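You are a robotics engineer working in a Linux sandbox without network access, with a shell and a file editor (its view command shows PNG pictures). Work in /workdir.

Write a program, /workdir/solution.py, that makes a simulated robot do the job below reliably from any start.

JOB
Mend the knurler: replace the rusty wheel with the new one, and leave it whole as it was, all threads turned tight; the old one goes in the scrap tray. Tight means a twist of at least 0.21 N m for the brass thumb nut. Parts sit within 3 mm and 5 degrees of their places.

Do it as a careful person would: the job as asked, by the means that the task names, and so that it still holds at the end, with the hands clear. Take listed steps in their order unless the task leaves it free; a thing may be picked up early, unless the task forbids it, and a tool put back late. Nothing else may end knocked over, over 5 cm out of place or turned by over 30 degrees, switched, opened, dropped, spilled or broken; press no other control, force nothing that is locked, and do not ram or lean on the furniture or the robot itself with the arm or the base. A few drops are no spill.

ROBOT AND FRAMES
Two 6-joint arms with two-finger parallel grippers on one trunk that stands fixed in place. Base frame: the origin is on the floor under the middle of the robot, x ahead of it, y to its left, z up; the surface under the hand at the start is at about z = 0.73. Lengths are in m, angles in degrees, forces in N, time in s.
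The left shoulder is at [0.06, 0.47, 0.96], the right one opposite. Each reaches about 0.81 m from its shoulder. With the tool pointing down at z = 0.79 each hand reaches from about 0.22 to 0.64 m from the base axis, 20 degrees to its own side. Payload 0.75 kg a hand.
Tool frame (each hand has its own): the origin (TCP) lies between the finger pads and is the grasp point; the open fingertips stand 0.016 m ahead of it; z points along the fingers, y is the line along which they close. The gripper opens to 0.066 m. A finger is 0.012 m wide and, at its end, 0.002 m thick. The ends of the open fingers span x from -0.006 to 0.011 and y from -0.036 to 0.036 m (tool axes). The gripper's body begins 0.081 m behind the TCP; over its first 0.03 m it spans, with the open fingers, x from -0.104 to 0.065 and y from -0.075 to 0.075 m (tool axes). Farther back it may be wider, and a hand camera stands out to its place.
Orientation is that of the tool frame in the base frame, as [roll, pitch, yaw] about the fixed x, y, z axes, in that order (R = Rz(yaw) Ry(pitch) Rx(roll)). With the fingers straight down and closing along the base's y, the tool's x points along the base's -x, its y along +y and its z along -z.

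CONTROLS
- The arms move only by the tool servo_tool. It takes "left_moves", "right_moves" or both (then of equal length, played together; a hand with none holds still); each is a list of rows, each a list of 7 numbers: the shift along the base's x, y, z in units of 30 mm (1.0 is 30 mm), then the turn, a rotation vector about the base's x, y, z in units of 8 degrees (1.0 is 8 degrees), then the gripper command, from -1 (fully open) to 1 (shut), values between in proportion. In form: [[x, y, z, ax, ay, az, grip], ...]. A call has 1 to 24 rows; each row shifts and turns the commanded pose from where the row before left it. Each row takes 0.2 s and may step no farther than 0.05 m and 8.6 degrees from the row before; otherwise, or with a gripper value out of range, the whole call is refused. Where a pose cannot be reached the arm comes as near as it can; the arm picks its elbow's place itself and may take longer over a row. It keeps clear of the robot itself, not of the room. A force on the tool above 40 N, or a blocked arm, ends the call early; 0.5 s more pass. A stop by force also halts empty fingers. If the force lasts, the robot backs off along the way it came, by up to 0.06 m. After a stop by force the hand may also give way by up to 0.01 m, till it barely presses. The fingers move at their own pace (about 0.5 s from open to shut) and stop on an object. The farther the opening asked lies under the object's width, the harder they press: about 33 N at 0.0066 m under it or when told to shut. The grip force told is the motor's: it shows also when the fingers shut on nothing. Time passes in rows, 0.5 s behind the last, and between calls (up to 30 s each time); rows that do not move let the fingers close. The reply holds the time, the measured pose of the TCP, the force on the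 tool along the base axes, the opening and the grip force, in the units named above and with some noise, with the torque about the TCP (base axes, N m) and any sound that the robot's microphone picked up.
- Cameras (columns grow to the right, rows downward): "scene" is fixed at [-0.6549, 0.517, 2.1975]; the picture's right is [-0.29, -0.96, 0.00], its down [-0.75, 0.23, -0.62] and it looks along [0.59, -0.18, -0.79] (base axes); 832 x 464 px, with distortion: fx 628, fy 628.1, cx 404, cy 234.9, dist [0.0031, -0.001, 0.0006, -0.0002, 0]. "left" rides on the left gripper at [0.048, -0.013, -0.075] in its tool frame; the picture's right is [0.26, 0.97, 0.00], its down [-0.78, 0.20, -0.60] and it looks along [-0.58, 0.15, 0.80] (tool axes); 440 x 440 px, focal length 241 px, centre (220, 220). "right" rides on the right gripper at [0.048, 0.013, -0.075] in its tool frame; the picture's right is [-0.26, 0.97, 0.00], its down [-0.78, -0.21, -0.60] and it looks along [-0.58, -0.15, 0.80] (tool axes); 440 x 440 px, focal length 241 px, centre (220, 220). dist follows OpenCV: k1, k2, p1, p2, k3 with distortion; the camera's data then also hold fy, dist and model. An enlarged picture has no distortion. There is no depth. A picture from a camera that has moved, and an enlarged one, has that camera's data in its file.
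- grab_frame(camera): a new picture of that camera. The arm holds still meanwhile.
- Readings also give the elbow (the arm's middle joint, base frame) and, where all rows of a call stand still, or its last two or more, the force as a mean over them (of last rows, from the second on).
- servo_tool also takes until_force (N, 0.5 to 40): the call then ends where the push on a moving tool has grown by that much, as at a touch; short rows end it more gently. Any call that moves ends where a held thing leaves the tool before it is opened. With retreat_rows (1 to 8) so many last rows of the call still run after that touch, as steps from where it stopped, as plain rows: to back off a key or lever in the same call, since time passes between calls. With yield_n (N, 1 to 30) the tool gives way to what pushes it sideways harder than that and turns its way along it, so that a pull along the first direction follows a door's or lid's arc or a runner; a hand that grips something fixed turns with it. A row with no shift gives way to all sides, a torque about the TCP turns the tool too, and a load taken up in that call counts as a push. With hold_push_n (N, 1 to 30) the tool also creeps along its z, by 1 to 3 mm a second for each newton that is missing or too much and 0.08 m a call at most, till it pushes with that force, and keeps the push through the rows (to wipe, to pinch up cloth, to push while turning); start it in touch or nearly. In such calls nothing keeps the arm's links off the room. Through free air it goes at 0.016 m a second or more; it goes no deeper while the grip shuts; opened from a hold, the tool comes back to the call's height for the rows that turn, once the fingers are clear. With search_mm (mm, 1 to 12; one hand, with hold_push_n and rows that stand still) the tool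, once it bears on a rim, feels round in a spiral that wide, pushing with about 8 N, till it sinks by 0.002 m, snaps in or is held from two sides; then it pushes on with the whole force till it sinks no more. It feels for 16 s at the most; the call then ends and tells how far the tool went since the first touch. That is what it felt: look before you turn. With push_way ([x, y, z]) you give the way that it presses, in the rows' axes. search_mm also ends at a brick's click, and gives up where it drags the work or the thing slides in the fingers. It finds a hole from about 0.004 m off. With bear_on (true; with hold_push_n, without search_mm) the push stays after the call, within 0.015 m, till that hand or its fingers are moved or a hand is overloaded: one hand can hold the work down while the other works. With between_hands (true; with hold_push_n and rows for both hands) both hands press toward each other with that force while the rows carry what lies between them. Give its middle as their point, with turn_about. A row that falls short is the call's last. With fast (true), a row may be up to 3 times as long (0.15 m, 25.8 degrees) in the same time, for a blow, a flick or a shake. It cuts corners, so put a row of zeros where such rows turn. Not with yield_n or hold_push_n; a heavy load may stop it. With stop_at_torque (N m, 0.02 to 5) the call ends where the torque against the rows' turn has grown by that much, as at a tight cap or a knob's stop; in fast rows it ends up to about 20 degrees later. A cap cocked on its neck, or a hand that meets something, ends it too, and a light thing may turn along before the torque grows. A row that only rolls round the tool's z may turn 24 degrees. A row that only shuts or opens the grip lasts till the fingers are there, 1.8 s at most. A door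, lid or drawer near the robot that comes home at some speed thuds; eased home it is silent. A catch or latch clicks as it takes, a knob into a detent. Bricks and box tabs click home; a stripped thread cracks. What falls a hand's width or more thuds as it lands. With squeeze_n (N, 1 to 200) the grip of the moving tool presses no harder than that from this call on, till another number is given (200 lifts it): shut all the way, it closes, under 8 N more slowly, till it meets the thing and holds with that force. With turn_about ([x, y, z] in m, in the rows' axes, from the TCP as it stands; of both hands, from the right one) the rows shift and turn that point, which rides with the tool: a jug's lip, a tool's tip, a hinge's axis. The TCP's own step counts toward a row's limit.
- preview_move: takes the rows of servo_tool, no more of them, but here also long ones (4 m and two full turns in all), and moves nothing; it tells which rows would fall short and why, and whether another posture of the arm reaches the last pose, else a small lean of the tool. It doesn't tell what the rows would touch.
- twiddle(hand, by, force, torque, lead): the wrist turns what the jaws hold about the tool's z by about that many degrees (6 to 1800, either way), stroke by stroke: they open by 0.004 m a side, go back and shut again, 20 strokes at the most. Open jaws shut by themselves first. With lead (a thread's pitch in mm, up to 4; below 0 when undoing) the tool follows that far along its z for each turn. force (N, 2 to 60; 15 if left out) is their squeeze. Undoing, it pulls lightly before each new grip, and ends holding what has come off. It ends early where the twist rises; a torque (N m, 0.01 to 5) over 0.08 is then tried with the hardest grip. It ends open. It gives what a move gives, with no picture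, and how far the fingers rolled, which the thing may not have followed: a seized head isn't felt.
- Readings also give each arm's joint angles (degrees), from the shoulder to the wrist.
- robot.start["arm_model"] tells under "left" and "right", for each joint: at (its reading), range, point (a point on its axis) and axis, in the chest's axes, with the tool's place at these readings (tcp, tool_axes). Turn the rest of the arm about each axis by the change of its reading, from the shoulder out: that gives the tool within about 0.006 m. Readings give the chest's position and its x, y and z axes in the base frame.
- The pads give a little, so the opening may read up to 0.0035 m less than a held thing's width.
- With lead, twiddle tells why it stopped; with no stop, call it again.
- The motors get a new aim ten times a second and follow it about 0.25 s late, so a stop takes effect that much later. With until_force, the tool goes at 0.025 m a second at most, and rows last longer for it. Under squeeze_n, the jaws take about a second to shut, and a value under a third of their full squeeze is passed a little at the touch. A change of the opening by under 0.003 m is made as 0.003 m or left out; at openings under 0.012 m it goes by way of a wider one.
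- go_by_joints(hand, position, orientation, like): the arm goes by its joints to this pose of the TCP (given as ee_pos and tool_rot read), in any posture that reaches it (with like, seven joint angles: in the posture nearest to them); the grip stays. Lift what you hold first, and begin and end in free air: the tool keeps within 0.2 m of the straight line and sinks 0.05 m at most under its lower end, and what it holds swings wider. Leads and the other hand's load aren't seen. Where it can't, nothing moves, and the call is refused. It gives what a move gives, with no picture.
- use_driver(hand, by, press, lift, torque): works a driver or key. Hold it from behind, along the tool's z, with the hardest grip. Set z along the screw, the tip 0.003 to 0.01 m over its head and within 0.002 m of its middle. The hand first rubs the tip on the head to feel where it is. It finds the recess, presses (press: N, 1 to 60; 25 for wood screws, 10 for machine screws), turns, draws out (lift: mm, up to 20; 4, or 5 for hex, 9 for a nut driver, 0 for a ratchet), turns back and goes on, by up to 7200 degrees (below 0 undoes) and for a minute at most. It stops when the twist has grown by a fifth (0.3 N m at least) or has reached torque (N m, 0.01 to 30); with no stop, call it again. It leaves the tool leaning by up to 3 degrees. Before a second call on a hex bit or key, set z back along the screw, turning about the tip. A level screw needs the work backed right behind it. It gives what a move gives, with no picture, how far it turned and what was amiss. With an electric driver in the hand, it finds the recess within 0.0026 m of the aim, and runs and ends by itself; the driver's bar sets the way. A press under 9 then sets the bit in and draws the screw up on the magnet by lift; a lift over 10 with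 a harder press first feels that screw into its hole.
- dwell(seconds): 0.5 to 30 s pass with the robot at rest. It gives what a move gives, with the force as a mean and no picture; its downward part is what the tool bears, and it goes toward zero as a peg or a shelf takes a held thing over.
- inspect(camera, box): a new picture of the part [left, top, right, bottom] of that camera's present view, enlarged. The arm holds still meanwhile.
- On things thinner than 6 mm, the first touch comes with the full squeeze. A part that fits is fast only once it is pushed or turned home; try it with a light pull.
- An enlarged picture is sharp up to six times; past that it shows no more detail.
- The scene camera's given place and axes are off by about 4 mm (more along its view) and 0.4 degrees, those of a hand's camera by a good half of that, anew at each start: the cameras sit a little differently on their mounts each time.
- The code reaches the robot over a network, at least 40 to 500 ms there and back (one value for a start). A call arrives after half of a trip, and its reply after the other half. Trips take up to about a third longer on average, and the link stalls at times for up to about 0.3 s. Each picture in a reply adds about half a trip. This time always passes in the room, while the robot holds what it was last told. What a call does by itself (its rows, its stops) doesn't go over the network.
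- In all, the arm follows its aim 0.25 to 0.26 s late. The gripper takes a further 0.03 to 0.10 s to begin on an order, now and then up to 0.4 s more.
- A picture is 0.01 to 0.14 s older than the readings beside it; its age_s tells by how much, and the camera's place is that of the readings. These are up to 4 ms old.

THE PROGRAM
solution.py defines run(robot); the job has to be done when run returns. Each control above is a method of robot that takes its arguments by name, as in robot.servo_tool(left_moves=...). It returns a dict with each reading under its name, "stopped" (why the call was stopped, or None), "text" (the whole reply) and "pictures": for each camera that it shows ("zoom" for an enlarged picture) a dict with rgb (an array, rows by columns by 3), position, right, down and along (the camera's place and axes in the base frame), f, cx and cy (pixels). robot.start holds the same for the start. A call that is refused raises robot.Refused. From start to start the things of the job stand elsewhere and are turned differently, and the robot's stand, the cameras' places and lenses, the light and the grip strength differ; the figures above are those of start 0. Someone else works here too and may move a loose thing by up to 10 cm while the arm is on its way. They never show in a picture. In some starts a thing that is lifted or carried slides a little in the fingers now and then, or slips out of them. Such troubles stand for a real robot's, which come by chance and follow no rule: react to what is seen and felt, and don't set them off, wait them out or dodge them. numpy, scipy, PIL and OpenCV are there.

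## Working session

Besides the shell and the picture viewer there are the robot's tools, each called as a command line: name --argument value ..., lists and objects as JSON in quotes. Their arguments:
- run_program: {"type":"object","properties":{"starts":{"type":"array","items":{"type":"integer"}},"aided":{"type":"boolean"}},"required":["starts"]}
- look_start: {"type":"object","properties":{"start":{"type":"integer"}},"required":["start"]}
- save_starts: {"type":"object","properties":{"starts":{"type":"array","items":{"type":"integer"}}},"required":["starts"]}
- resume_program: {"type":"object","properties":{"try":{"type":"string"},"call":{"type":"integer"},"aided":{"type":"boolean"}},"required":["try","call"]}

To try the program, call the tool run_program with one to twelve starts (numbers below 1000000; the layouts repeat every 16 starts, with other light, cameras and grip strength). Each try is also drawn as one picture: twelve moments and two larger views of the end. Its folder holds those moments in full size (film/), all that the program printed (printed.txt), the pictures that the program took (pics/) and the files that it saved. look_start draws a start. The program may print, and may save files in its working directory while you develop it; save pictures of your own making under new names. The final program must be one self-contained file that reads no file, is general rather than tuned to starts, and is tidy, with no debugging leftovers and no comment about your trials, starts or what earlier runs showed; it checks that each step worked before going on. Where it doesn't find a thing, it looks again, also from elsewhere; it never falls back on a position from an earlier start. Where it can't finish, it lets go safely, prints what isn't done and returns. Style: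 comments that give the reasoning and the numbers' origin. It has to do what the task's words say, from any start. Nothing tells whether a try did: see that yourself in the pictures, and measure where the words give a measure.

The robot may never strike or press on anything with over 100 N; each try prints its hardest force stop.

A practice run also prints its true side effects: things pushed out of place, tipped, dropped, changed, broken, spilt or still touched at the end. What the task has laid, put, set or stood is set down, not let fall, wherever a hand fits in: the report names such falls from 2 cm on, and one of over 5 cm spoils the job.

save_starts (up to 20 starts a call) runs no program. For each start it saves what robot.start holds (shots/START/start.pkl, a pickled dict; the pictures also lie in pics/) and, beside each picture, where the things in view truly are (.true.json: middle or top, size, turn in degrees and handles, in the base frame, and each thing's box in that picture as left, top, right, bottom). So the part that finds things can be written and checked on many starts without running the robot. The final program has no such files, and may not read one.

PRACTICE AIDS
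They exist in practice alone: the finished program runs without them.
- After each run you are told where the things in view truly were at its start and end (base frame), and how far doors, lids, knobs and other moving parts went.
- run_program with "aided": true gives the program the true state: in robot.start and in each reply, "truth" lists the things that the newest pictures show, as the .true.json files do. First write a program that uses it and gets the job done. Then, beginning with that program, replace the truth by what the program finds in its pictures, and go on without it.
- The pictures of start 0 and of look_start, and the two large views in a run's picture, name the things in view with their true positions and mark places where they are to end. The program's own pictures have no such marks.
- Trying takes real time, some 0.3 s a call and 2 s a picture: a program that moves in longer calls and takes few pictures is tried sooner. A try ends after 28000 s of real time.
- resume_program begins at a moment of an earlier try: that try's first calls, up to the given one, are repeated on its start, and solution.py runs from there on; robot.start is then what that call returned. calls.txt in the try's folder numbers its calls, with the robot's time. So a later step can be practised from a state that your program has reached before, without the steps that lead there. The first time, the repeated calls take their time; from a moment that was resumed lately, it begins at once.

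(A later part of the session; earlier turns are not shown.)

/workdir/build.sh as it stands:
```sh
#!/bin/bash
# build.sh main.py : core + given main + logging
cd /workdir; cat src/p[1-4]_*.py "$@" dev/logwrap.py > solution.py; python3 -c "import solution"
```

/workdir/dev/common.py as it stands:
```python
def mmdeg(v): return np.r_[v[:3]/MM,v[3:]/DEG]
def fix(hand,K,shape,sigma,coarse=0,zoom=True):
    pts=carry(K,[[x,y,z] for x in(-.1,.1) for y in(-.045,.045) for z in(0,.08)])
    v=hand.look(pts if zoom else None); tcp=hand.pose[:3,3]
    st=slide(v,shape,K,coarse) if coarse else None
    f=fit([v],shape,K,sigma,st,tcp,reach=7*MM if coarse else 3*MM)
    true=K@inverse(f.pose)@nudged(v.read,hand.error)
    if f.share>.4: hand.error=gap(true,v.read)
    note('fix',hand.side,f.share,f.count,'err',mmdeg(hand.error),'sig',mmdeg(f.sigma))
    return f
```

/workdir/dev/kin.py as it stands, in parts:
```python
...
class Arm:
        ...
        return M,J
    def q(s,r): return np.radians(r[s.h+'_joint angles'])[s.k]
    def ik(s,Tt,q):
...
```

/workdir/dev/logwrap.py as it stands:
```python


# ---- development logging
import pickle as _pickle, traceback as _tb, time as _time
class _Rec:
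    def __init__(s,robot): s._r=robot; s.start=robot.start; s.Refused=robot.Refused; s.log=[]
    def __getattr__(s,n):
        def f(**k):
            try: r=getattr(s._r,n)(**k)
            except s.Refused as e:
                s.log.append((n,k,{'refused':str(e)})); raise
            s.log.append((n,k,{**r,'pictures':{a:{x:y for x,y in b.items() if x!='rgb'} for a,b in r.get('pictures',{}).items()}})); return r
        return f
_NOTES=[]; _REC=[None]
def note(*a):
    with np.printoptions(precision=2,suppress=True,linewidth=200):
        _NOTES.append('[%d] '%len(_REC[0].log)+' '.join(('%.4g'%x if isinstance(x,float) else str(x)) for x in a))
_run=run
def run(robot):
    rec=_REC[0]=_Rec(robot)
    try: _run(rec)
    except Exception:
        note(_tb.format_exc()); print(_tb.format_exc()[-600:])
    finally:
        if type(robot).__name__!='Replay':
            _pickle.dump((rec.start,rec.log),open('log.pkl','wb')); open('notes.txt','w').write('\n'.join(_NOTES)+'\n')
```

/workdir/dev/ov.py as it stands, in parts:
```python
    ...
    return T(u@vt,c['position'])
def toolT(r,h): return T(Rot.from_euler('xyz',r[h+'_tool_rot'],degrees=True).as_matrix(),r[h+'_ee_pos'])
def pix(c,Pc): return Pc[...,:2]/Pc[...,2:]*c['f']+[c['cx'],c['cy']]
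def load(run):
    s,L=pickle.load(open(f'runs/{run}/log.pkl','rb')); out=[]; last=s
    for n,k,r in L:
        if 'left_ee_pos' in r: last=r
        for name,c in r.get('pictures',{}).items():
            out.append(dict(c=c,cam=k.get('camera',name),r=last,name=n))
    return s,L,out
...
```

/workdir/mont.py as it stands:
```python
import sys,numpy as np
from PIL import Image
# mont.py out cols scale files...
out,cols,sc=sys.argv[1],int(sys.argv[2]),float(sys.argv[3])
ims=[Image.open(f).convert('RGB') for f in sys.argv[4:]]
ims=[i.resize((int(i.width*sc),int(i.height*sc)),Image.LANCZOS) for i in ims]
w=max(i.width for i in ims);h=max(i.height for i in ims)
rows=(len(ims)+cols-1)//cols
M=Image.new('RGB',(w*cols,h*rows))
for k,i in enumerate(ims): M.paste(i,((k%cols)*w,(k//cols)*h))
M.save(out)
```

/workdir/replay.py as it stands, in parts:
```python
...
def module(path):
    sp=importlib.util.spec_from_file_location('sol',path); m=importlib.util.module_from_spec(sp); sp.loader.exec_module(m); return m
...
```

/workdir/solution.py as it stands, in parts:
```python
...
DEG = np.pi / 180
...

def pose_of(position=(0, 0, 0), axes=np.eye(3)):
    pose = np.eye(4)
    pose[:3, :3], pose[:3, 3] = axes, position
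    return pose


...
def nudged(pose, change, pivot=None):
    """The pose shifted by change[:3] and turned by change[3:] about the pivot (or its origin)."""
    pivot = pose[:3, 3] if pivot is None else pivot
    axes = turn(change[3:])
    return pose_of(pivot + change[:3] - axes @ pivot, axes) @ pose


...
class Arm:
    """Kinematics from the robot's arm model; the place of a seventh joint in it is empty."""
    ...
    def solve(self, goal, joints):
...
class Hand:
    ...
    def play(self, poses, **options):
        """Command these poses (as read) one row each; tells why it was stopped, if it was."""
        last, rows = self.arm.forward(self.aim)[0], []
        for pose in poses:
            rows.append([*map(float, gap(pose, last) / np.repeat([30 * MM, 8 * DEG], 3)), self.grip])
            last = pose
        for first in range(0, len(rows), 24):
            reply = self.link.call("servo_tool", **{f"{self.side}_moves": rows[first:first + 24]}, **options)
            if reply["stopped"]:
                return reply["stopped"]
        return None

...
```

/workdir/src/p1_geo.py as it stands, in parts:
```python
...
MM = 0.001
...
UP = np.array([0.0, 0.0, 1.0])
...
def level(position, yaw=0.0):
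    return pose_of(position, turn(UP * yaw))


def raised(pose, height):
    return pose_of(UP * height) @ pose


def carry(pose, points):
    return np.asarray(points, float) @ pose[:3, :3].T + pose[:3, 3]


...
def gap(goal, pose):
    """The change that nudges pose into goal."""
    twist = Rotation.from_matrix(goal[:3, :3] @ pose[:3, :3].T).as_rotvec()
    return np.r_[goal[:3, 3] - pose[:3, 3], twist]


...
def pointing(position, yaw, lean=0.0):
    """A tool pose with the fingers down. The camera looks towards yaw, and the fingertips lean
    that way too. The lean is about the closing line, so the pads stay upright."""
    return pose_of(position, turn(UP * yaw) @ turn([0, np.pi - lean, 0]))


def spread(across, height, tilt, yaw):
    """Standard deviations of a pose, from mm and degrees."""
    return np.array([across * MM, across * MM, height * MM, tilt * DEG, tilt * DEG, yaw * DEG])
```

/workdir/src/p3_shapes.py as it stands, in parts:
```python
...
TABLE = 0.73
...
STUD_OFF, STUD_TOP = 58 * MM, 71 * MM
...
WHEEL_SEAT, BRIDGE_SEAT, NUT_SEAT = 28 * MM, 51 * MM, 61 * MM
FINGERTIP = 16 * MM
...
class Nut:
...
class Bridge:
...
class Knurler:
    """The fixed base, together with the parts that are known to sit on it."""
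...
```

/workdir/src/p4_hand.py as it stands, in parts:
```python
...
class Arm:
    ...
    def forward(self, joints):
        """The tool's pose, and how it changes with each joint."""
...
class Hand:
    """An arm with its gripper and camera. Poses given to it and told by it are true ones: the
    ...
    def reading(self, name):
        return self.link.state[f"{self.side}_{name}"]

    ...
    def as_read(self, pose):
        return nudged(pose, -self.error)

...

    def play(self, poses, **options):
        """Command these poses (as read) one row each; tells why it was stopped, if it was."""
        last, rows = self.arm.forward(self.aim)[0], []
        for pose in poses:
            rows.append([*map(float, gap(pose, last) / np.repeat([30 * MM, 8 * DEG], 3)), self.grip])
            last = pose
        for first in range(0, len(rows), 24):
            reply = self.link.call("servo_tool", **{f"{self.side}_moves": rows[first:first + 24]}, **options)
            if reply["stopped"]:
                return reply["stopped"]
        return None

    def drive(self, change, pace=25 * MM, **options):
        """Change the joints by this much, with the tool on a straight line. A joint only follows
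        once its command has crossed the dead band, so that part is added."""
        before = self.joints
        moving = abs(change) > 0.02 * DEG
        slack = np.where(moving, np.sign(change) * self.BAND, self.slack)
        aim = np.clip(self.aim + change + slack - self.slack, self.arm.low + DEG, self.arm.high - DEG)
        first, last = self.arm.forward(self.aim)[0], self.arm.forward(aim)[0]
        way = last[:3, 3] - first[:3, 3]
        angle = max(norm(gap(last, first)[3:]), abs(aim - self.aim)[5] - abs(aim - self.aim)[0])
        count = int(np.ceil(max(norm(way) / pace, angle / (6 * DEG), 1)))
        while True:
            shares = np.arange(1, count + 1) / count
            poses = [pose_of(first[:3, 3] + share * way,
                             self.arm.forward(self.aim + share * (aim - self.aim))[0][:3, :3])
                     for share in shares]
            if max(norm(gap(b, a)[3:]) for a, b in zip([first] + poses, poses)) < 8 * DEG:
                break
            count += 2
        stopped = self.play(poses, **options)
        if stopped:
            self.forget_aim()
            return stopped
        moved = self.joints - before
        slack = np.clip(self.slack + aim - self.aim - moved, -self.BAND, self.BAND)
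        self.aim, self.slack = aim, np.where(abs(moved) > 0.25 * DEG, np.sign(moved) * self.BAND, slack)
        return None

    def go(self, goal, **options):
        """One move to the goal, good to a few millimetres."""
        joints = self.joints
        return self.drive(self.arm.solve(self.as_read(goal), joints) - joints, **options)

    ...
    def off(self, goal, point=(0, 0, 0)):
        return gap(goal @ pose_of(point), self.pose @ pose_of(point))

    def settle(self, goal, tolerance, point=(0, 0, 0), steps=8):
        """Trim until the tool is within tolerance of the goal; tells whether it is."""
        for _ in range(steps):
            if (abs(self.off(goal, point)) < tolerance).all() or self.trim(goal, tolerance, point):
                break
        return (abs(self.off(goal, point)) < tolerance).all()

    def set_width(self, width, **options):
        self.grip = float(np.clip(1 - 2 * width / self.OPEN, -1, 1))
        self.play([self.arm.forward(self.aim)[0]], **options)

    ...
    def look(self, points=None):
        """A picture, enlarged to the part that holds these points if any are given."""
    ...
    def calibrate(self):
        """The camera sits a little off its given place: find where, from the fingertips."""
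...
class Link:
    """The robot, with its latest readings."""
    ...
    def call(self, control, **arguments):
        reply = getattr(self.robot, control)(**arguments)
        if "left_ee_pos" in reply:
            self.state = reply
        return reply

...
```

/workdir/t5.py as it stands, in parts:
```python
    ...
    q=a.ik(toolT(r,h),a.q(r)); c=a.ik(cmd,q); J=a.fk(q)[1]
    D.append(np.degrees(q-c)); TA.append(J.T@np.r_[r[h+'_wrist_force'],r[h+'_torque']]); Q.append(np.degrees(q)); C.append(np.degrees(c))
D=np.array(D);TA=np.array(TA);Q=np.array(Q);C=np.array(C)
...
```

run_program --starts '[9]' --aided true

```text
start 9: the program ran to its end; ended at 277 s after 146 calls; force stops 0; side effects: none; picture: runs/011_start9/film.png
truly, at the start (base frame, m): new wheel middle [0.312, 0.103, 0.741], turned -13.0 degrees; yellow bridge middle [0.377, -0.015, 0.786], turned -90.0 degrees; brass thumb nut middle [0.377, 0.043, 0.799], turned -90.0 degrees; brass thumb nut middle [0.377, -0.073, 0.799], turned -90.0 degrees; rusty wheel middle [0.377, -0.015, 0.769], turned -90.0 degrees; scrap tray top [0.401, -0.185, 0.734], turned 65.0 degrees; black lids middle [0.387, 0.29, 0.738], turned -90.0 degrees; stirrers middle [0.262, 0.29, 0.738], turned -6.0 degrees; scrap tray middle [0.401, -0.185, 0.745], turned -115.0 degrees; sample box right side middle [0.358, 0.38, 0.731], turned to 0.0 degrees (shut 90.0, open 0.0); sample box right front ear middle [0.256, 0.38, 0.731], turned to -0.0 degrees (shut 90.0, open 0.0); leaflet middle [0.624, 0.013, 0.863], turned -90.0 degrees; sample box right back ear middle [0.458, 0.38, 0.731], turned to 0.0 degrees (shut 90.0, open 0.0); sample box right lid wing middle [0.557, 0.39, 0.731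], turned to 0.0 degrees (shut 90.0, open 0.0)
truly, at the end (base frame, m): new wheel middle [0.312, 0.103, 0.741], turned -13.0 degrees; yellow bridge middle [0.377, -0.015, 0.786], turned -90.0 degrees; brass thumb nut middle [0.377, 0.043, 0.799], turned -90.0 degrees; brass thumb nut middle [0.377, -0.073, 0.805], turned -105.0 degrees; rusty wheel middle [0.377, -0.015, 0.769], turned -90.0 degrees; scrap tray top [0.401, -0.185, 0.734], turned 65.0 degrees; scrap tray middle [0.401, -0.185, 0.745], turned -115.0 degrees; leaflet middle [0.624, 0.013, 0.863], turned -90.0 degrees; sample box right front ear middle [0.256, 0.38, 0.731], turned to -0.0 degrees (shut 90.0, open 0.0); sample box right side middle [0.358, 0.38, 0.731], turned to 0.0 degrees (shut 90.0, open 0.0); stirrers middle [0.262, 0.29, 0.738], turned -6.0 degrees; sample box front wall middle [0.258, 0.5, 0.731], turned to -0.0 degrees (shut 90.0, open 0.0); sample box wall top middle [0.231, 0.5, 0.731], turned to -0.0 degrees (shut 90.0, open 0.0); sample box inner wall middle [0.205, 0.5, 0.731], turned to 0.0 degrees (shut 90.0, open 0.0); sample box middle [0.358, 0.5, 0.731], turned -90.0 degrees; black lids middle [0.387, 0.29, 0.738], turned -90.0 degrees
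truly, parts that move: sample box right side turns from 90 (shut) to 0 (open) degrees: 0 at the start, 0 to 0 on the way, 0 at the end; sample box right front ear turns from 90 (shut) to 0 (open) degrees: -0 at the start, -0 to -0 on the way, -0 at the end; sample box right back ear turns from 90 (shut) to 0 (open) degrees: 0 at the start, 0 to 0 on the way, 0 at the end; sample box right lid wing turns from 90 (shut) to 0 (open) degrees: 0 at the start, 0 to 0 on the way, 0 at the end; sample box front wall turns from 90 (shut) to 0 (open) degrees: -0 at the start, -0 to -0 on the way, -0 at the end; sample box wall top turns from 90 (shut) to 0 (open) degrees: -0 at the start, -0 to -0 on the way, -0 at the end; sample box inner wall turns from 90 (shut) to 0 (open) degrees: 0 at the start, 0 to 0 on the way, 0 at the end; sample box back wall turns from 90 (shut) to 0 (open) degrees: -0 at the start, -0 to -0 on the way, -0 at the end
```

```bash
cd /workdir && cat $(ls -d runs/* | tail -1)/notes.txt | cut -c1-200; ls $(ls -d runs/* | tail -1)/pics/*.png
```

```text
[4] cal 1 144 [ 1.29 -0.1   1.34  0.02  0.05 -0.08] [0.05 0.06 0.14 0.13 0.14 0.09]
[5] fix right 0.6432 402 err [-0.92  4.18 -0.17  2.19  0.75 -0.69] sig [0.39 0.41 0.28 0.16 0.17 0.07]
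[6] fix right 0.7024 439 err [-1.2   4.13 -0.05  2.2   0.66 -0.7 ] sig [0.3  0.31 0.21 0.12 0.13 0.05]
[9] fix right 0.8626 226 err [-2.38  4.75 -0.32  2.21  0.24 -1.06] sig [0.14 0.16 0.2  0.17 0.12 0.11]
[14] True [-0.32 -0.15  0.42  0.48 -0.28 -0.12]
[16] 0 0.0291 0.0292 [-0.22 -0.35  0.42  0.48 -0.28 -0.12] [  -0.12   -1.45    0.22   -2.42   -0.23 -119.85] [-1.6, -3.1, 2.5] [-0.09, -0.15, -0.12]
[19]     [([0.377, 0.043, 0.799], -90.0), ([0.377, -0.073, 0.799], 29.0)] [ 1.08  0.85  2.52  0.71 -0.48 -0.22]
[25] 1 0.0291 0.0292 [-0.52  0.25  1.62  0.86  0.05  0.09] [  -0.42   -1.85    1.42   -2.29   -0.23 -120.15] [0.6, 0.4, 0.4] [-0.04, -0.24, -0.04]
[28]     [([0.377, 0.043, 0.799], -90.0), ([0.377, -0.073, 0.8], 148.0)] [ 4.68 -1.15  2.52  0.99 -0.52 -1.01]
[33] 2 0.0291 0.0291 [-0.72  1.05 -1.48 -0.12 -0.05  0.07] [   0.38   -0.75   -2.98   -2.78    0.62 -120.14] [-1.1, -2.3, -8.9] [0.07, -0.2, -0.04]
[36]     [([0.377, 0.043, 0.799], -90.0), ([0.377, -0.073, 0.8], -98.0)] [-0.72  2.65 -2.88 -0.07 -0.13 -0.13]
[42] 3 0.0287 0.0284 [ 0.18 -0.15 -1.18 -0.32  0.9  -0.52] [   0.48   -0.45   -1.48   -2.05    1.35 -120.44] [0.6, -0.7, 0.3] [-0.04, -0.2, -0.08]
[45]     [([0.377, 0.043, 0.799], -90.0), ([0.377, -0.073, 0.8], 18.0)] [ 1.18  1.55 -0.88  0.01  0.74 -0.62]
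[51] 4 0.0284 0.0284 [ 0.58 -0.75 -1.88 -0.37  0.98 -0.42] [   0.48   -0.45   -2.08   -1.92    1.35 -120.44] [-2.2, -2.7, 0.5] [-0.13, -0.2, -0.09]
[54]     [([0.377, 0.043, 0.799], -90.0), ([0.377, -0.073, 0.801], 137.0)] [ 1.28  1.05 -1.38  0.04  0.88 -0.62]
[60] 5 0.0282 0.0284 [ 0.98 -1.15 -1.98 -0.72  0.79 -0.83] [   0.88    0.25   -2.08   -2.41    1.59 -120.74] [-3.6, -3.3, 0.2] [-0.1, -0.23, -0.07]
[63]     [([0.377, 0.043, 0.799], -90.0), ([0.377, -0.073, 0.801], -103.0)] [-2.92  3.75 -1.38 -0.45  0.93 -0.32]
[69] 6 0.0284 0.0284 [ 0.78 -0.85 -2.38 -0.64  1.06 -0.63] [   0.68   -0.45   -2.58   -2.17    1.59 -120.44] [-0.4, -1.8, 0.4] [-0.1, 0.06, -0.11]
[72]     [([0.377, 0.043, 0.799], -90.0), ([0.377, -0.073, 0.802], 16.0)] [-1.62  0.25 -1.58 -0.92  1.13 -0.63]
[78] 7 0.0282 0.0284 [ 0.48 -0.45 -2.38 -0.87  1.05 -0.83] [   0.38   -0.85   -2.98   -2.17    1.83 -120.23] [-3.5, -4.3, -2.7] [0.06, -0.08, -0.11]
[81]     [([0.377, 0.043, 0.799], -90.0), ([0.377, -0.073, 0.802], 136.0)] [-1.62 -0.55 -3.88 -1.07  1.39 -0.73]
[87] 8 0.0284 0.0284 [ 1.08 -1.05 -4.78 -1.11  0.67 -0.53] [   0.68    0.35   -4.88   -2.9     1.22 -120.14] [3.2, 0.5, 0.0] [-0.08, 0.03, -0.12]
[90]     [([0.377, 0.043, 0.799], -90.0), ([0.377, -0.073, 0.802], -105.0)] [ 2.08  1.25 -2.78 -0.64  0.27 -1.13]
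[96] 9 0.0282 0.0284 [ 0.68 -1.65 -2.88  0.03 -0.32  0.27] [   0.48   -0.15   -2.58   -3.28   -0.83 -119.63] [-7.8, -7.9, 3.0] [-0.08, -0.31, -0.08]
[99]     [([0.377, 0.043, 0.799], -90.0), ([0.377, -0.073, 0.803], 14.0)] [-2.12  1.55  0.62  0.43 -0.21  0.28]
[105] 10 0.0284 0.0284 [-0.22 -0.85 -5.28  1.1  -0.99  0.59] [  -0.32   -0.95   -5.08   -3.19   -1.56 -118.83] [-3.7, -3.1, 1.1] [-0.19, -0.26, -0.08]
[108]     [([0.377, 0.043, 0.799], -90.0), ([0.377, -0.073, 0.803], 133.0)] [-3.22  2.35 -2.08  1.14 -1.11  1.19]
[112] 11 0.0282 0.0284 [ 0.08 -0.45 -4.58 -0.08  0.08  0.27] [   0.28   -0.75   -5.08   -2.78    1.1  -119.94] [0.4, 0.2, -4.1] [0.04, -0.24, -0.06]
[115]     [([0.377, 0.043, 0.799], -90.0), ([0.377, -0.073, 0.804], -106.0)] [ 1.88  1.95 -6.28 -0.14 -0.4  -0.13]
[121] 12 0.0284 0.0284 [ 0.28 -0.25 -6.28 -0.44  0.71 -0.53] [   0.18   -0.95   -6.88   -2.16    1.23 -120.64] [-1.6, -3.4, 0.9] [-0.03, -0.2, -0.07]
[124]     [([0.377, 0.043, 0.799], -90.0), ([0.377, -0.073, 0.804], 14.0)] [ 1.88  1.55 -4.18 -0.02  0.4  -1.02]
[130] 13 0.0282 0.0284 [ 0.18 -0.25 -6.28 -0.32  0.9  -0.42] [   0.18   -0.75   -6.58   -1.8     1.23 -120.54] [1.3, 0.8, -0.1] [-0.16, -0.04, -0.1]
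[133]     [([0.377, 0.043, 0.799], -90.0), ([0.377, -0.073, 0.805], 135.0)] [ 0.78  2.25 -4.08  0.01  0.74 -0.62]
[139] 14 0.0282 0.0284 [ 0.38 -0.25 -7.18 -1.04  0.34  0.07] [   2.18   -0.35  -11.48   -3.39    1.1  -119.73] [-3.6, -3.2, -1.2] [0.0, -0.07, -0.05]
[142]     [([0.377, 0.043, 0.799], -90.0), ([0.377, -0.073, 0.805], -105.0)] [-2.92  2.75 -9.38 -0.95  0.38  0.27]
runs/011_start9/pics/000_left.png
runs/011_start9/pics/000_right.png
runs/011_start9/pics/000_scene.png
runs/011_start9/pics/004_zoom.png
runs/011_start9/pics/005_zoom.png
runs/011_start9/pics/006_right.png
runs/011_start9/pics/007_zoom.png
runs/011_start9/pics/011_zoom.png
runs/011_start9/pics/024_zoom.png
runs/011_start9/pics/035_zoom.png
runs/011_start9/pics/046_zoom.png
runs/011_start9/pics/058_zoom.png
runs/011_start9/pics/069_zoom.png
runs/011_start9/pics/081_zoom.png
runs/011_start9/pics/092_zoom.png
runs/011_start9/pics/103_zoom.png
runs/011_start9/pics/114_zoom.png
runs/011_start9/pics/125_zoom.png
runs/011_start9/pics/136_zoom.png
runs/011_start9/pics/144_zoom.png
runs/011_start9/pics/154_zoom.png
runs/011_start9/pics/164_zoom.png
runs/011_start9/pics/175_zoom.png
```

```bash
cd /workdir && p=runs/011_start9/pics; python3 mont.py pics/m.png 3 1 $p/011_zoom.png $p/024_zoom.png $p/092_zoom.png $p/136_zoom.png $p/164_zoom.png $p/175_zoom.png
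```

```text
(no output)
```

View /workdir/pics/m.png

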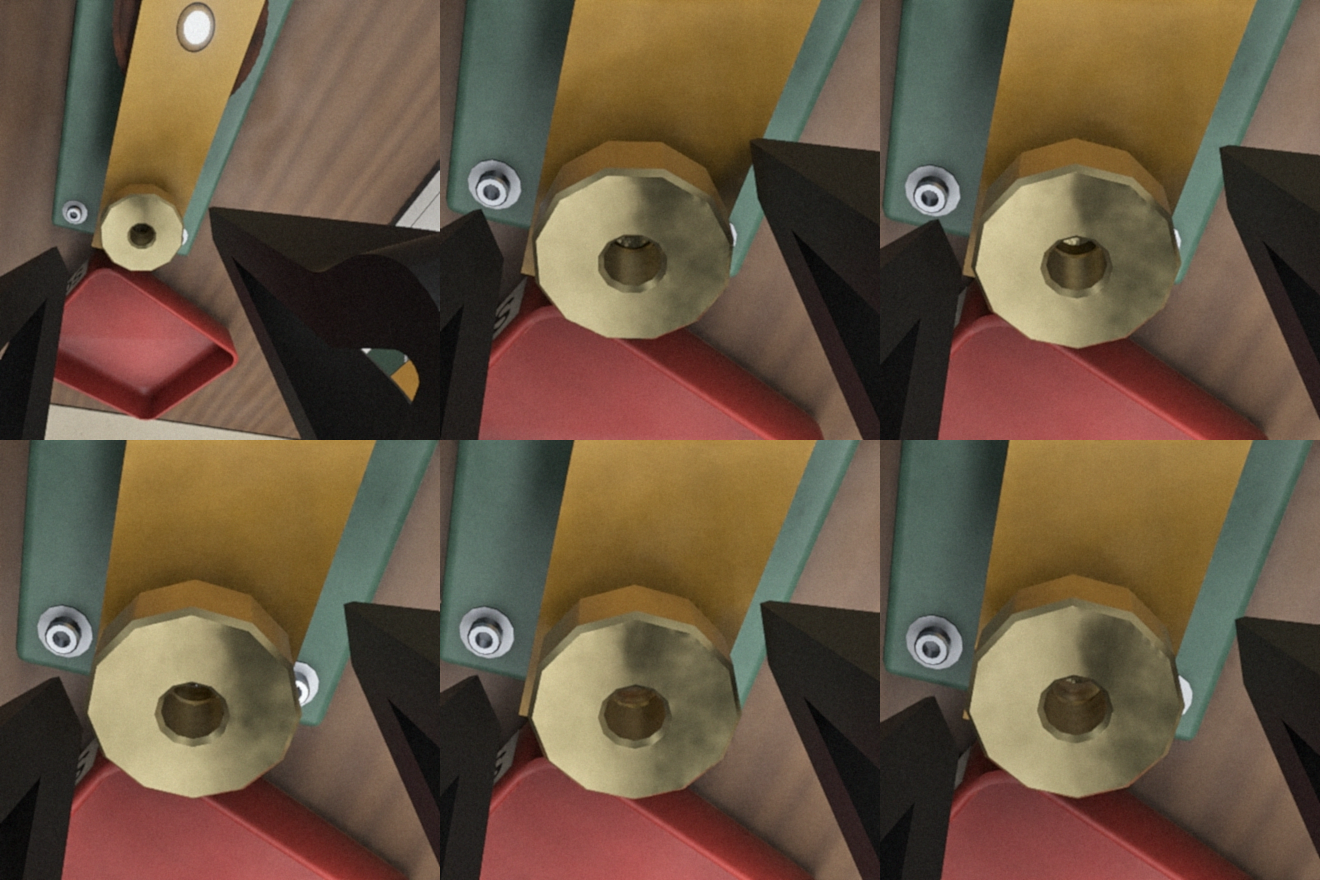

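```bash
cd /workdir && cat > t9.py <<'E'
import pickle,sys,numpy as np
from replay import module
m=module('solution.py'); globals().update({k:getattr(m,k) for k in dir(m) if not k.startswith('__')})
np.set_printoptions(precision=2,suppress=True,linewidth=220,floatmode='fixed',sign=' ')
s,log=pickle.load(open(f'runs/{sys.argv[1]}/log.pkl','rb')); a,b=int(sys.argv[2]),int(sys.argv[3]); S=sys.argv[4] if len(sys.argv)>4 else 'right'
arm=Arm(s,S)
def read(r): return pose_of(r[S+'_ee_pos'],Rotation.from_euler('xyz',r[S+'_tool_rot'],degrees=True).as_matrix())
q0=np.radians(s[S+'_joint angles'])[arm.used]
cmd=read(s); qc=arm.solve(cmd,q0); q=qc.copy()
for i,(n,k,r) in enumerate(log[:b]):
    if n=='go_by_joints' and k['hand']==S: cmd=pose_of(k['position'],Rotation.from_euler('xyz',k['orientation'],degrees=True).as_matrix())
    if n=='servo_tool' and S+'_moves' in k:
        for row in k[S+'_moves']: cmd=nudged(cmd,np.array(row[:6])*np.repeat([.03,8*DEG],3))
    if S+'_ee_pos' not in r: continue
    qr=np.radians(r[S+'_joint angles'])[arm.used]
    qc2=arm.solve(cmd,qr); q2=arm.solve(read(r),qr)
    if i+1>=a and n!='inspect': print(i+1,'dc',(qc2-qc)[:5]/DEG,'dq',(q2-q)[:5]/DEG,'lag',(qc2-q2)[:5]/DEG,'%.0f %.0f'%(qr[5]/DEG,r[S+'_width']*1000),r[S+'_wrist_force'])
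    qc,q=qc2,q2
E
python3 t9.py 011_start9 12 46
```

```text
12 dc [ 0.14  0.19 -0.17 -0.45  0.56] dq [-0.01  0.09  0.09 -0.10  0.17] lag [-0.02  0.88 -1.66  0.86  0.78] 111 46 [-1.4, -2.7, 0.8]
13 dc [ 0.16  0.11 -0.27 -0.19  0.24] dq [ 0.13  0.49 -0.71 -0.27  0.97] lag [ 0.00  0.50 -1.21  0.94  0.06] 111 46 [-4.3, -6.3, 1.3]
14 dc [ 0.04  0.00 -0.23  0.22  0.10] dq [ 0.05  0.10 -0.36 -0.03  0.17] lag [-0.01  0.40 -1.08  1.19 -0.02] 111 46 [-3.5, -7.0, 0.8]
15 dc [ 0.00  0.00 -0.00 -0.00  0.00] dq [ 0.02  0.02 -0.03  0.00  0.02] lag [-0.03  0.39 -1.05  1.19 -0.04] 111 29 [-3.8, -5.3, 1.6]
16 dc [-0.04 -0.02  0.04  0.11 -0.05] dq [-0.69  0.12 -0.29  2.15  0.20] lag [ 0.61  0.24 -0.71 -0.84 -0.29] -10 29 [-1.6, -3.1, 2.5]
17 dc [-0.00 -0.00  0.00 -0.00 -0.00] dq [ 0.00  0.01  0.00 -0.00 -0.01] lag [ 0.61  0.23 -0.72 -0.84 -0.28] -10 44 [1.3, 2.9, -0.1]
18 dc [ 0.04  0.02 -0.04 -0.11  0.05] dq [ 0.71 -0.05  0.60 -2.14 -0.26] lag [-0.06  0.31 -1.36  1.18  0.04] 111 44 [-2.6, -4.5, -0.2]
20 dc [ 0.00  0.00 -0.00 -0.10 -0.56] dq [ 0.10  0.05 -0.16 -0.14 -0.26] lag [-0.16  0.25 -1.20  1.23 -0.26] 111 44 [-1.7, -4.3, 0.7]
21 dc [-0.00  0.00  0.00 -0.32  0.24] dq [ 0.01 -0.01 -0.02 -0.26 -0.30] lag [-0.17  0.27 -1.18  1.16  0.28] 112 44 [-0.9, -1.5, 0.6]
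22 dc [-0.00 -0.00  0.00  0.01  0.58] dq [ 0.03 -0.03  0.07 -0.08  0.31] lag [-0.20  0.30 -1.26  1.25  0.55] 112 44 [-0.7, -0.7, -0.4]
23 dc [-0.00 -0.00  0.00 -0.00  0.02] dq [ 0.02  0.00 -0.01  0.00  0.00] lag [-0.22  0.30 -1.25  1.25  0.56] 112 44 [1.1, 1.0, -0.8]
24 dc [-0.00  0.00 -0.00  0.00  0.00] dq [-0.06  0.03 -0.17 -0.07  0.26] lag [-0.16  0.26 -1.08  1.32  0.31] 112 29 [2.4, 1.1, 0.8]
25 dc [-0.04 -0.02  0.04  0.11 -0.05] dq [-0.77  0.19 -0.45  2.57  0.17] lag [ 0.57  0.05 -0.60 -1.14  0.09] -10 29 [0.6, 0.4, 0.4]
26 dc [-0.00 -0.00  0.00 -0.00  0.00] dq [ 0.02 -0.03  0.09  0.26  0.29] lag [ 0.55  0.08 -0.69 -1.41 -0.20] -11 44 [0.0, 0.4, 0.4]
27 dc [ 0.04  0.02 -0.04 -0.11  0.05] dq [ 1.17 -0.17  0.57 -2.43 -0.20] lag [-0.57  0.27 -1.30  0.91  0.05] 111 44 [-3.7, -4.8, -0.1]
29 dc [-0.92 -1.72  0.39  0.37 -0.78] dq [-0.72 -0.48 -0.09 -0.07 -0.76] lag [-0.78 -0.96 -0.82  1.35  0.03] 112 44 [2.9, 3.6, -2.4]
30 dc [-0.00 -0.00  0.00  0.66  0.81] dq [-0.02 -0.23  0.11  0.65  0.22] lag [-0.76 -0.73 -0.93  1.36  0.62] 112 44 [4.6, 7.1, -2.5]
31 dc [ 0.49 -0.00  0.55 -0.53 -0.63] dq [-0.02 -0.10  0.62 -0.12 -0.49] lag [-0.25 -0.63 -1.00  0.95  0.49] 111 44 [6.1, 6.3, -2.5]
32 dc [ 0.00 -0.00  0.00 -0.00 -0.00] dq [-0.01 -0.02  0.06 -0.11 -0.01] lag [-0.23 -0.61 -1.07  1.07  0.50] 111 29 [2.9, 4.1, 0.0]
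33 dc [-0.04 -0.02  0.04  0.11 -0.05] dq [-0.63 -0.03 -0.27  2.39  0.31] lag [ 0.36 -0.60 -0.75 -1.21  0.13] -11 29 [-1.1, -2.3, -8.9]
34 dc [-0.00 -0.00  0.00  0.00 -0.00] dq [ 0.02  0.01 -0.03 -0.09 -0.10] lag [ 0.34 -0.61 -0.72 -1.12  0.24] -11 44 [1.5, 1.2, 0.8]
35 dc [ 0.04  0.02 -0.04 -0.11  0.05] dq [ 0.49 -0.29  0.58 -2.27 -0.10] lag [-0.11 -0.30 -1.35  1.04  0.39] 111 44 [2.6, 1.9, -1.7]
37 dc [ 0.30 -0.00  0.34 -0.14 -1.15] dq [ 0.07 -0.03  0.00  0.06 -0.41] lag [ 0.12 -0.28 -1.01  0.84 -0.35] 111 44 [0.2, -1.2, -1.1]
38 dc [ 0.22 -0.00  0.39 -0.20 -0.65] dq [ 0.22  0.01  0.23 -0.15 -1.15] lag [ 0.13 -0.29 -0.85  0.80  0.16] 111 44 [4.4, 4.5, -1.6]
39 dc [ 0.01 -0.00  0.15 -0.04  0.67] dq [ 0.22 -0.07  0.38 -0.37  0.24] lag [-0.09 -0.22 -1.07  1.13  0.59] 111 44 [3.7, 4.1, -1.9]
40 dc [ 0.00  0.00 -0.00 -0.26 -0.19] dq [-0.01 -0.02  0.02 -0.31  0.11] lag [-0.08 -0.20 -1.09  1.18  0.29] 111 44 [2.1, 2.2, -0.8]
41 dc [-0.00 -0.00  0.00  0.00 -0.00] dq [ 0.02  0.01 -0.10  0.07 -0.05] lag [-0.10 -0.22 -1.00  1.11  0.34] 111 29 [2.1, 0.7, 0.1]
42 dc [-0.04 -0.02  0.04  0.11 -0.05] dq [-0.85 -0.01 -0.07  2.54  0.13] lag [ 0.71 -0.23 -0.89 -1.32  0.16] -11 28 [0.6, -0.7, 0.3]
43 dc [-0.00 -0.00  0.00 -0.00  0.00] dq [ 0.02  0.02 -0.04 -0.04  0.22] lag [ 0.69 -0.25 -0.84 -1.27 -0.06] -11 44 [0.8, 0.6, -1.1]
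44 dc [ 0.04  0.02 -0.04 -0.11  0.05] dq [ 0.83 -0.12  0.38 -2.59 -0.16] lag [-0.11 -0.11 -1.27  1.20  0.16] 111 44 [-0.2, -1.0, -1.9]
46 dc [-0.00 -0.00  0.00  0.19 -0.51] dq [ 0.04  0.04 -0.20  0.22 -0.44] lag [-0.14 -0.16 -1.06  1.17  0.09] 111 44 [1.6, 1.9, -0.7]
```

```bash
cd /workdir && python3 - <<'E'
import pickle
for i in range(16):
    s=pickle.load(open(f'shots/{i}/start.pkl','rb'))
    print(i,s['left_ee_pos'],s['left_tool_rot'],s['right_ee_pos'],s['right_tool_rot'],s['right_joint angles'][0],s['right_joint angles'][6])
print([k for k in s]); print(s['arm_model']['right']['range'])
E
```

```text
0 [0.3223, 0.4766, 0.9976] [-179.9, -1.1, -179.9] [0.2836, 0.0394, 0.9634] [-178.8, -0.5, -179.5] 66.3 65.8
1 [0.4318, 0.2399, 0.9881] [179.4, -1.1, 179.8] [0.3217, -0.1458, 1.0498] [-179.2, -0.7, -179.7] 51.0 50.7
2 [0.4222, 0.2635, 0.9993] [179.4, -1.1, 179.8] [0.3273, -0.1317, 0.9907] [-179.0, -0.7, -179.7] 51.7 51.4
3 [0.3445, 0.0755, 1.0225] [178.9, -0.8, 179.7] [0.4308, -0.2571, 1.0112] [-179.4, -1.1, -179.7] 29.9 29.6
4 [0.3375, 0.1027, 0.9878] [179.0, -0.8, 179.7] [0.3155, -0.1601, 1.0438] [-179.2, -0.7, -179.7] 50.5 50.2
5 [0.4238, 0.31, 1.018] [179.5, -1.1, 179.9] [0.3354, -0.1077, 1.0118] [-179.2, -0.7, -179.7] 52.7 52.3
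6 [0.3217, 0.1471, 0.9981] [179.0, -0.9, 179.9] [0.3852, -0.1598, 0.9656] [-179.2, -0.9, -179.6] 43.6 43.2
7 [0.3466, 0.0702, 1.0292] [178.9, -0.8, 179.8] [0.338, -0.2467, 1.0868] [-179.3, -0.9, -179.9] 38.8 38.6
8 [0.2994, 0.1885, 1.0781] [179.1, -0.9, 179.8] [0.3445, -0.069, 0.9645] [-178.9, -0.7, -179.7] 54.7 54.3
9 [0.3239, 0.1416, 1.0209] [179.1, -0.7, 179.8] [0.2699, -0.1044, 1.067] [-179.0, -0.5, -179.7] 60.2 59.8
10 [0.3157, 0.1594, 1.0453] [179.0, -0.8, 179.8] [0.3366, -0.1042, 1.0358] [-179.0, -0.8, -179.8] 52.9 52.6
11 [0.3272, 0.1344, 1.0529] [179.0, -0.8, 179.8] [0.3728, -0.1877, 0.9979] [-179.1, -0.9, -179.8] 42.1 41.8
12 [0.262, 0.1237, 1.0697] [178.9, -0.6, 179.8] [0.267, -0.1094, 1.0639] [-179.0, -0.6, -179.8] 60.1 59.8
13 [0.3322, 0.1203, 1.0471] [179.0, -0.8, 179.8] [0.4546, -0.3378, 0.9962] [-179.6, -1.1, -179.9] 18.5 18.4
14 [0.3647, 0.2041, 0.9906] [179.2, -1.0, 179.8] [0.3228, -0.1444, 1.0628] [-179.2, -0.7, -179.7] 51.1 50.7
15 [0.3538, 0.2238, 1.0756] [179.2, -0.9, 179.9] [0.3195, -0.1494, 1.0184] [-179.3, -0.8, -179.7] 50.9 50.6
['stopped', 'text', 'clock', 'left_ee_pos', 'left_tool_rot', 'left_wrist_force', 'left_torque', 'left_width', 'left_grasp_force', 'left_joint angles', 'left_elbow', 'right_ee_pos', 'right_tool_rot', 'right_wrist_force', 'right_torque', 'right_width', 'right_grasp_force', 'right_joint angles', 'right_elbow', 'chest position', 'chest axes', 'pictures', 'arm_model']
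[[-175.0, 175.0], [-104.0, 70.0], [0.0, 0.0], [2.0, 178.0], [-175.0, 175.0], [-105.0, 126.0], [-175.0, 175.0]]
```

```bash
cd /workdir && python3 - <<'E'
p='src/p4_hand.py'; t=open(p).read()
t=t.replace('''    def play(self, poses, **options):''','''    def sync(self, goal):
        """Go by the joints: afterwards the commanded pose is known exactly."""
        joints = self.arm.solve(self.as_read(goal), self.joints)
        pose = self.arm.forward(joints)[0]
        like = np.zeros(7)
        like[self.arm.used] = np.degrees(joints)
        self.link.call("go_by_joints", hand=self.side, position=pose[:3, 3].tolist(), like=like.tolist(),
                       orientation=Rotation.from_matrix(pose[:3, :3]).as_euler("xyz", degrees=True).tolist())
        self.aim, self.slack = joints, np.zeros(6)

    def play(self, poses, **options):''')
t=t.replace("def drive(self, change, pace=25 * MM, **options):","def drive(self, change, pace=25 * MM, plain=False, **options):")
t=t.replace("moving = abs(change) > 0.02 * DEG\n","moving = (abs(change) > 0.02 * DEG) & (not plain)\n")
open(p,'w').write(t)
E
cat >> dev/common.py <<'E'
def truth(link,name): return [(t['centre'],t['yaw']) for t in link.state['truth'] if name in t['name'] and 'centre' in t]
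def around(p,r,z0=0,z1=0): return np.array(p)+[[x,y,z] for x in(-r,r) for y in(-r,r) for z in(z0,z1)]
def tag(h,name,pts=None):
    v=h.look(pts); note('PIC',name,h.side,'%d'%len(_REC[0].log),h.width,list(np.round(h.error,5)),[(t['name'],t['centre'],t['yaw']) for t in h.link.state['truth'] if 'centre' in t and any(k in t['name'] for k in('wheel','nut','bridge'))]); return v
def hop(h,goal,z):
    p=h.pose
    if p[2,3]<z-.005: h.go(raised(p,z-p[2,3]))
    h.go(raised(goal,max(0,z-goal[2,3]))); h.go(raised(goal,.008)); h.go(goal)
E
cat > dev/e4.py <<'E'
def run(robot):
    link=Link(robot); H={s:Hand(link,s) for s in('left','right')}
    Tr={t['name']:t for t in robot.start['truth'] if 'centre' in t}
    c=Tr['yellow bridge']; K=level([*c['centre'][:2],TABLE],c['yaw']*DEG)
    home={'left':pointing([.27,.4,1.0],0),'right':pointing([.27,-.4,1.0],0)}
    for s in H: H[s].sync(home[s])
    nutpl={'left':np.array([-STUD_OFF,0,NUT_SEAT]),'right':np.array([STUD_OFF,0,NUT_SEAT])}
    seated={'b':(Bridge(),UP*BRIDGE_SEAT),**{s:(Nut(0),nutpl[s]) for s in H}}
    kn=lambda: Knurler(seated.values())
    tol=spread(.6,1.5,.8,3)
    for s in('left','right'):
        h=H[s]; sg=1 if s=='right' else -1
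        h.go(pointing(carry(K,[.03*sg,0,.19]),0))
        f=h.calibrate(); note('cal',f.share,f.count,mmdeg(gap(f.pose,np.eye(4))))
        fix(h,K,kn(),spread(8,6,4,3),.035,False); fix(h,K,kn(),spread(3,3,1,1))
        n=carry(K,nutpl[s]); y0=sg*50*DEG-90*DEG
        def at(z,yaw=y0): return pointing(n+UP*(z+FINGERTIP+.003),yaw)
        h.set_width(.046)
        h.go(at(.03)); fix(h,K,kn(),spread(2,2,.7,.7)); h.go(at(.008)); h.go(at(0))
        roll=np.array([0,0,0,0,0,-180*DEG])
        for i in range(10):
            g=at(i*.000625)
            if i==0 or (abs(h.off(g))>spread(1.5,2.5,1.5,5)).any(): h.settle(g,tol,steps=4)
            h.set_width(0,squeeze_n=25); w=h.width; o0=mmdeg(h.off(g))
            h.drive(roll,plain=True); o1=mmdeg(h.off(at(i*.000625,y0+np.pi))); tq=h.reading('torque')
            h.set_width(.044)
            h.drive(-roll,plain=True); note(i,w,o0,o1,mmdeg(h.off(g)),tq)
        g=at(.0065,sg*50*DEG); h.go(g); h.settle(g,tol,steps=4); tag(h,'nut free',around(n,.025,0,.025))
        h.set_width(0); seated.pop(s)
        for z in(.012,.02,.035):
            h.go(at(z,sg*50*DEG)); note('lift',z,mmdeg(h.off(at(z,sg*50*DEG))),h.width,h.reading('wrist_force'))
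        tag(h,'nut held'); tag(h,'nut held zoom',around(h.pose[:3,3],.025,-.02,0))
        spot=carry(K,[.11*sg,-.07,0]) if s=='right' else carry(K,[-.14,.02,0])
        g=pointing(spot+UP*(FINGERTIP+.003),sg*50*DEG); hop(h,g,.85); h.go(raised(g,-.003)); note('put',mmdeg(h.off(g)),h.reading('wrist_force'))
        h.set_width(.046); h.go(raised(g,.04)); tag(h,'nut on table',around(spot,.03,0,.02)); h.go(raised(g,.11)); tag(h,'nut far')
        g=pointing(n+UP*.04,sg*50*DEG); hop(h,g,.86); tag(h,'stud',around(n,.02,0,.015))
        h.go(raised(g,.06)); 
        if s=='left': h.go(home[s])
    h=H['right']; yb=90*DEG
    def atb(z,y=0): return pointing(carry(K,[0,y,z+FINGERTIP]),yb)
    h.set_width(.05); h.go(atb(.12)); fix(h,K,kn(),spread(2,2,.7,.7)); tag(h,'bridge seated'); h.go(atb(.062)); h.go(atb(.0535)); note(h.settle(atb(.0535),spread(.7,1,.6,.6)),mmdeg(h.off(atb(.0535))))
    tag(h,'bridge before grip'); h.set_width(0); note(h.width); seated.pop('b')
    for z in(.062,.072,.085):
        h.go(atb(z)); note('lift',z,mmdeg(h.off(atb(z))),h.width,h.reading('wrist_force'))
    tag(h,'bridge held'); tag(h,'bridge held zoom',around(h.pose[:3,3],.02,-.015,0))
    spot=carry(K,[0.01,-.09,0]); g=pointing(spot+UP*(FINGERTIP+.0025),yb); hop(h,g,.83); h.go(raised(g,-.003)); note('put',mmdeg(h.off(g)),h.reading('wrist_force'))
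    h.set_width(.05); h.go(raised(g,.05)); tag(h,'bridge on table'); h.go(raised(g,.12)); tag(h,'bridge far')
    h.set_width(.066)
    for yaw,z in((90,.11),(45,.11),(0,.11)):
        h.go(pointing(carry(K,[0,0,z+FINGERTIP]),yaw*DEG)); fix(h,K,kn(),spread(2,2,.7,.7)); tag(h,'old wheel seated',around(K[:3,3],.035,.03,.065))
    def atw(z): return pointing(carry(K,[0,0,z+FINGERTIP]),0)
    h.go(atw(.06)); h.go(atw(.032)); note(h.settle(atw(.032),tol)); h.set_width(0); note(h.width)
    for z in(.045,.06,.075,.085):
        h.go(atw(z)); note('lift',z,mmdeg(h.off(atw(z))),h.width,h.reading('wrist_force'))
    tag(h,'old held'); tag(h,'old held zoom',around(h.pose[:3,3],.03,-.02,0))
    spot=carry(K,[0.03,.068,0]); 
    t=np.array(Tr['scrap tray']['centre']); t[2]=TABLE+.004
    g=pointing(t+UP*(FINGERTIP+.004),0); h.go(raised(g,.09)); tag(h,'over tray'); h.go(raised(g,.01)); h.go(raised(g,-.003)); h.set_width(.058); h.go(raised(g,.1)); tag(h,'in tray')
    for yaw,z in((0,.13),(45,.1),(90,.1)):
        h.go(pointing(carry(K,[0,0,z+FINGERTIP]),yaw*DEG)); tag(h,'naked',around(K[:3,3],.09,0,.07))
        for x in(0,STUD_OFF): tag(h,'peg',around(carry(K,[x,0,0]),.015,.025 if x==0 else .045,.075))
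    h.go(home['right']); link.call('grab_frame',camera='scene')
    h=H['left']; w=np.array(Tr['new wheel']['centre']); w[2]=TABLE
    for z in(.16,.08,.045):
        h.go(pointing(w+UP*(z+FINGERTIP),-30*DEG)); tag(h,'new wheel',around(w,.035,0,.022))
    g=pointing(w+UP*(.004+FINGERTIP),-30*DEG); h.set_width(.066); h.go(raised(g,.008)); h.go(g); h.set_width(0); note(h.width); h.go(raised(g,.09)); tag(h,'new held zoom',around(h.pose[:3,3],.03,-.02,0))
    h.go(pointing(carry(K,[0,0,.078+FINGERTIP]),-30*DEG)); tag(h,'new over axle')
E
./build.sh dev/common.py dev/e4.py && echo ok
```

```text
ok
```

run_program --starts '[9]' --aided true

```text
start 9: the program ran to its end; ended at 600 s after 324 calls; force stops 5, the hardest at 48 N; side effects: kn wheel is still touched; picture: runs/012_start9/film.png
truly, at the start (base frame, m): new wheel middle [0.312, 0.103, 0.741], turned -13.0 degrees; yellow bridge middle [0.377, -0.015, 0.786], turned -90.0 degrees; brass thumb nut middle [0.377, 0.043, 0.799], turned -90.0 degrees; brass thumb nut middle [0.377, -0.073, 0.799], turned -90.0 degrees; rusty wheel middle [0.377, -0.015, 0.769], turned -90.0 degrees; scrap tray top [0.401, -0.185, 0.734], turned 65.0 degrees; black lids middle [0.387, 0.29, 0.738], turned -90.0 degrees; stirrers middle [0.262, 0.29, 0.738], turned -6.0 degrees; scrap tray middle [0.401, -0.185, 0.745], turned -115.0 degrees; sample box right side middle [0.358, 0.38, 0.731], turned to 0.0 degrees (shut 90.0, open 0.0); sample box right front ear middle [0.256, 0.38, 0.731], turned to -0.0 degrees (shut 90.0, open 0.0); leaflet middle [0.624, 0.013, 0.863], turned -90.0 degrees; sample box right back ear middle [0.458, 0.38, 0.731], turned to 0.0 degrees (shut 90.0, open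 0.0); sample box right lid wing middle [0.557, 0.39, 0.731], turned to 0.0 degrees (shut 90.0, open 0.0)
truly, at the end (base frame, m): new wheel middle [0.379, -0.014, 0.813], turned -14.0 degrees; yellow bridge middle [0.377, -0.015, 0.786], turned -90.0 degrees; brass thumb nut middle [0.377, 0.043, 0.799], turned -151.0 degrees; brass thumb nut middle [0.31, -0.123, 0.738], turned -85.0 degrees; rusty wheel middle [0.377, -0.015, 0.769], turned -90.0 degrees; scrap tray top [0.403, -0.187, 0.734], turned 65.0 degrees; scrap tray middle [0.403, -0.187, 0.745], turned -115.0 degrees; leaflet middle [0.624, 0.013, 0.863], turned -90.0 degrees; blue plug middle [0.405, -0.494, 0.737], turned 180.0 degrees; red plug middle [0.445, -0.458, 0.737], turned 180.0 degrees; black plug middle [0.485, -0.494, 0.737], turned 180.0 degrees; yellow plug middle [0.525, -0.458, 0.737], turned 180.0 degrees; green plug middle [0.565, -0.494, 0.737], turned 180.0 degrees
truly, parts that move: sample box right side turns from 90 (shut) to 0 (open) degrees: 0 at the start, 0 to 0 on the way, 0 at the end; sample box right front ear turns from 90 (shut) to 0 (open) degrees: -0 at the start, -0 to -0 on the way, -0 at the end; sample box right back ear turns from 90 (shut) to 0 (open) degrees: 0 at the start, 0 to 0 on the way, 0 at the end; sample box right lid wing turns from 90 (shut) to 0 (open) degrees: 0 at the start, 0 to 0 on the way, 0 at the end; sample box front wall turns from 90 (shut) to 0 (open) degrees: -0 at the start, -0 to -0 on the way, -0 at the end; sample box wall top turns from 90 (shut) to 0 (open) degrees: -0 at the start, -0 to -0 on the way, -0 at the end; sample box inner wall turns from 90 (shut) to 0 (open) degrees: 0 at the start, 0 to 0 on the way, 0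 at the end; sample box back wall turns from 90 (shut) to 0 (open) degrees: -0 at the start, -0 to -0 on the way, -0 at the end
```

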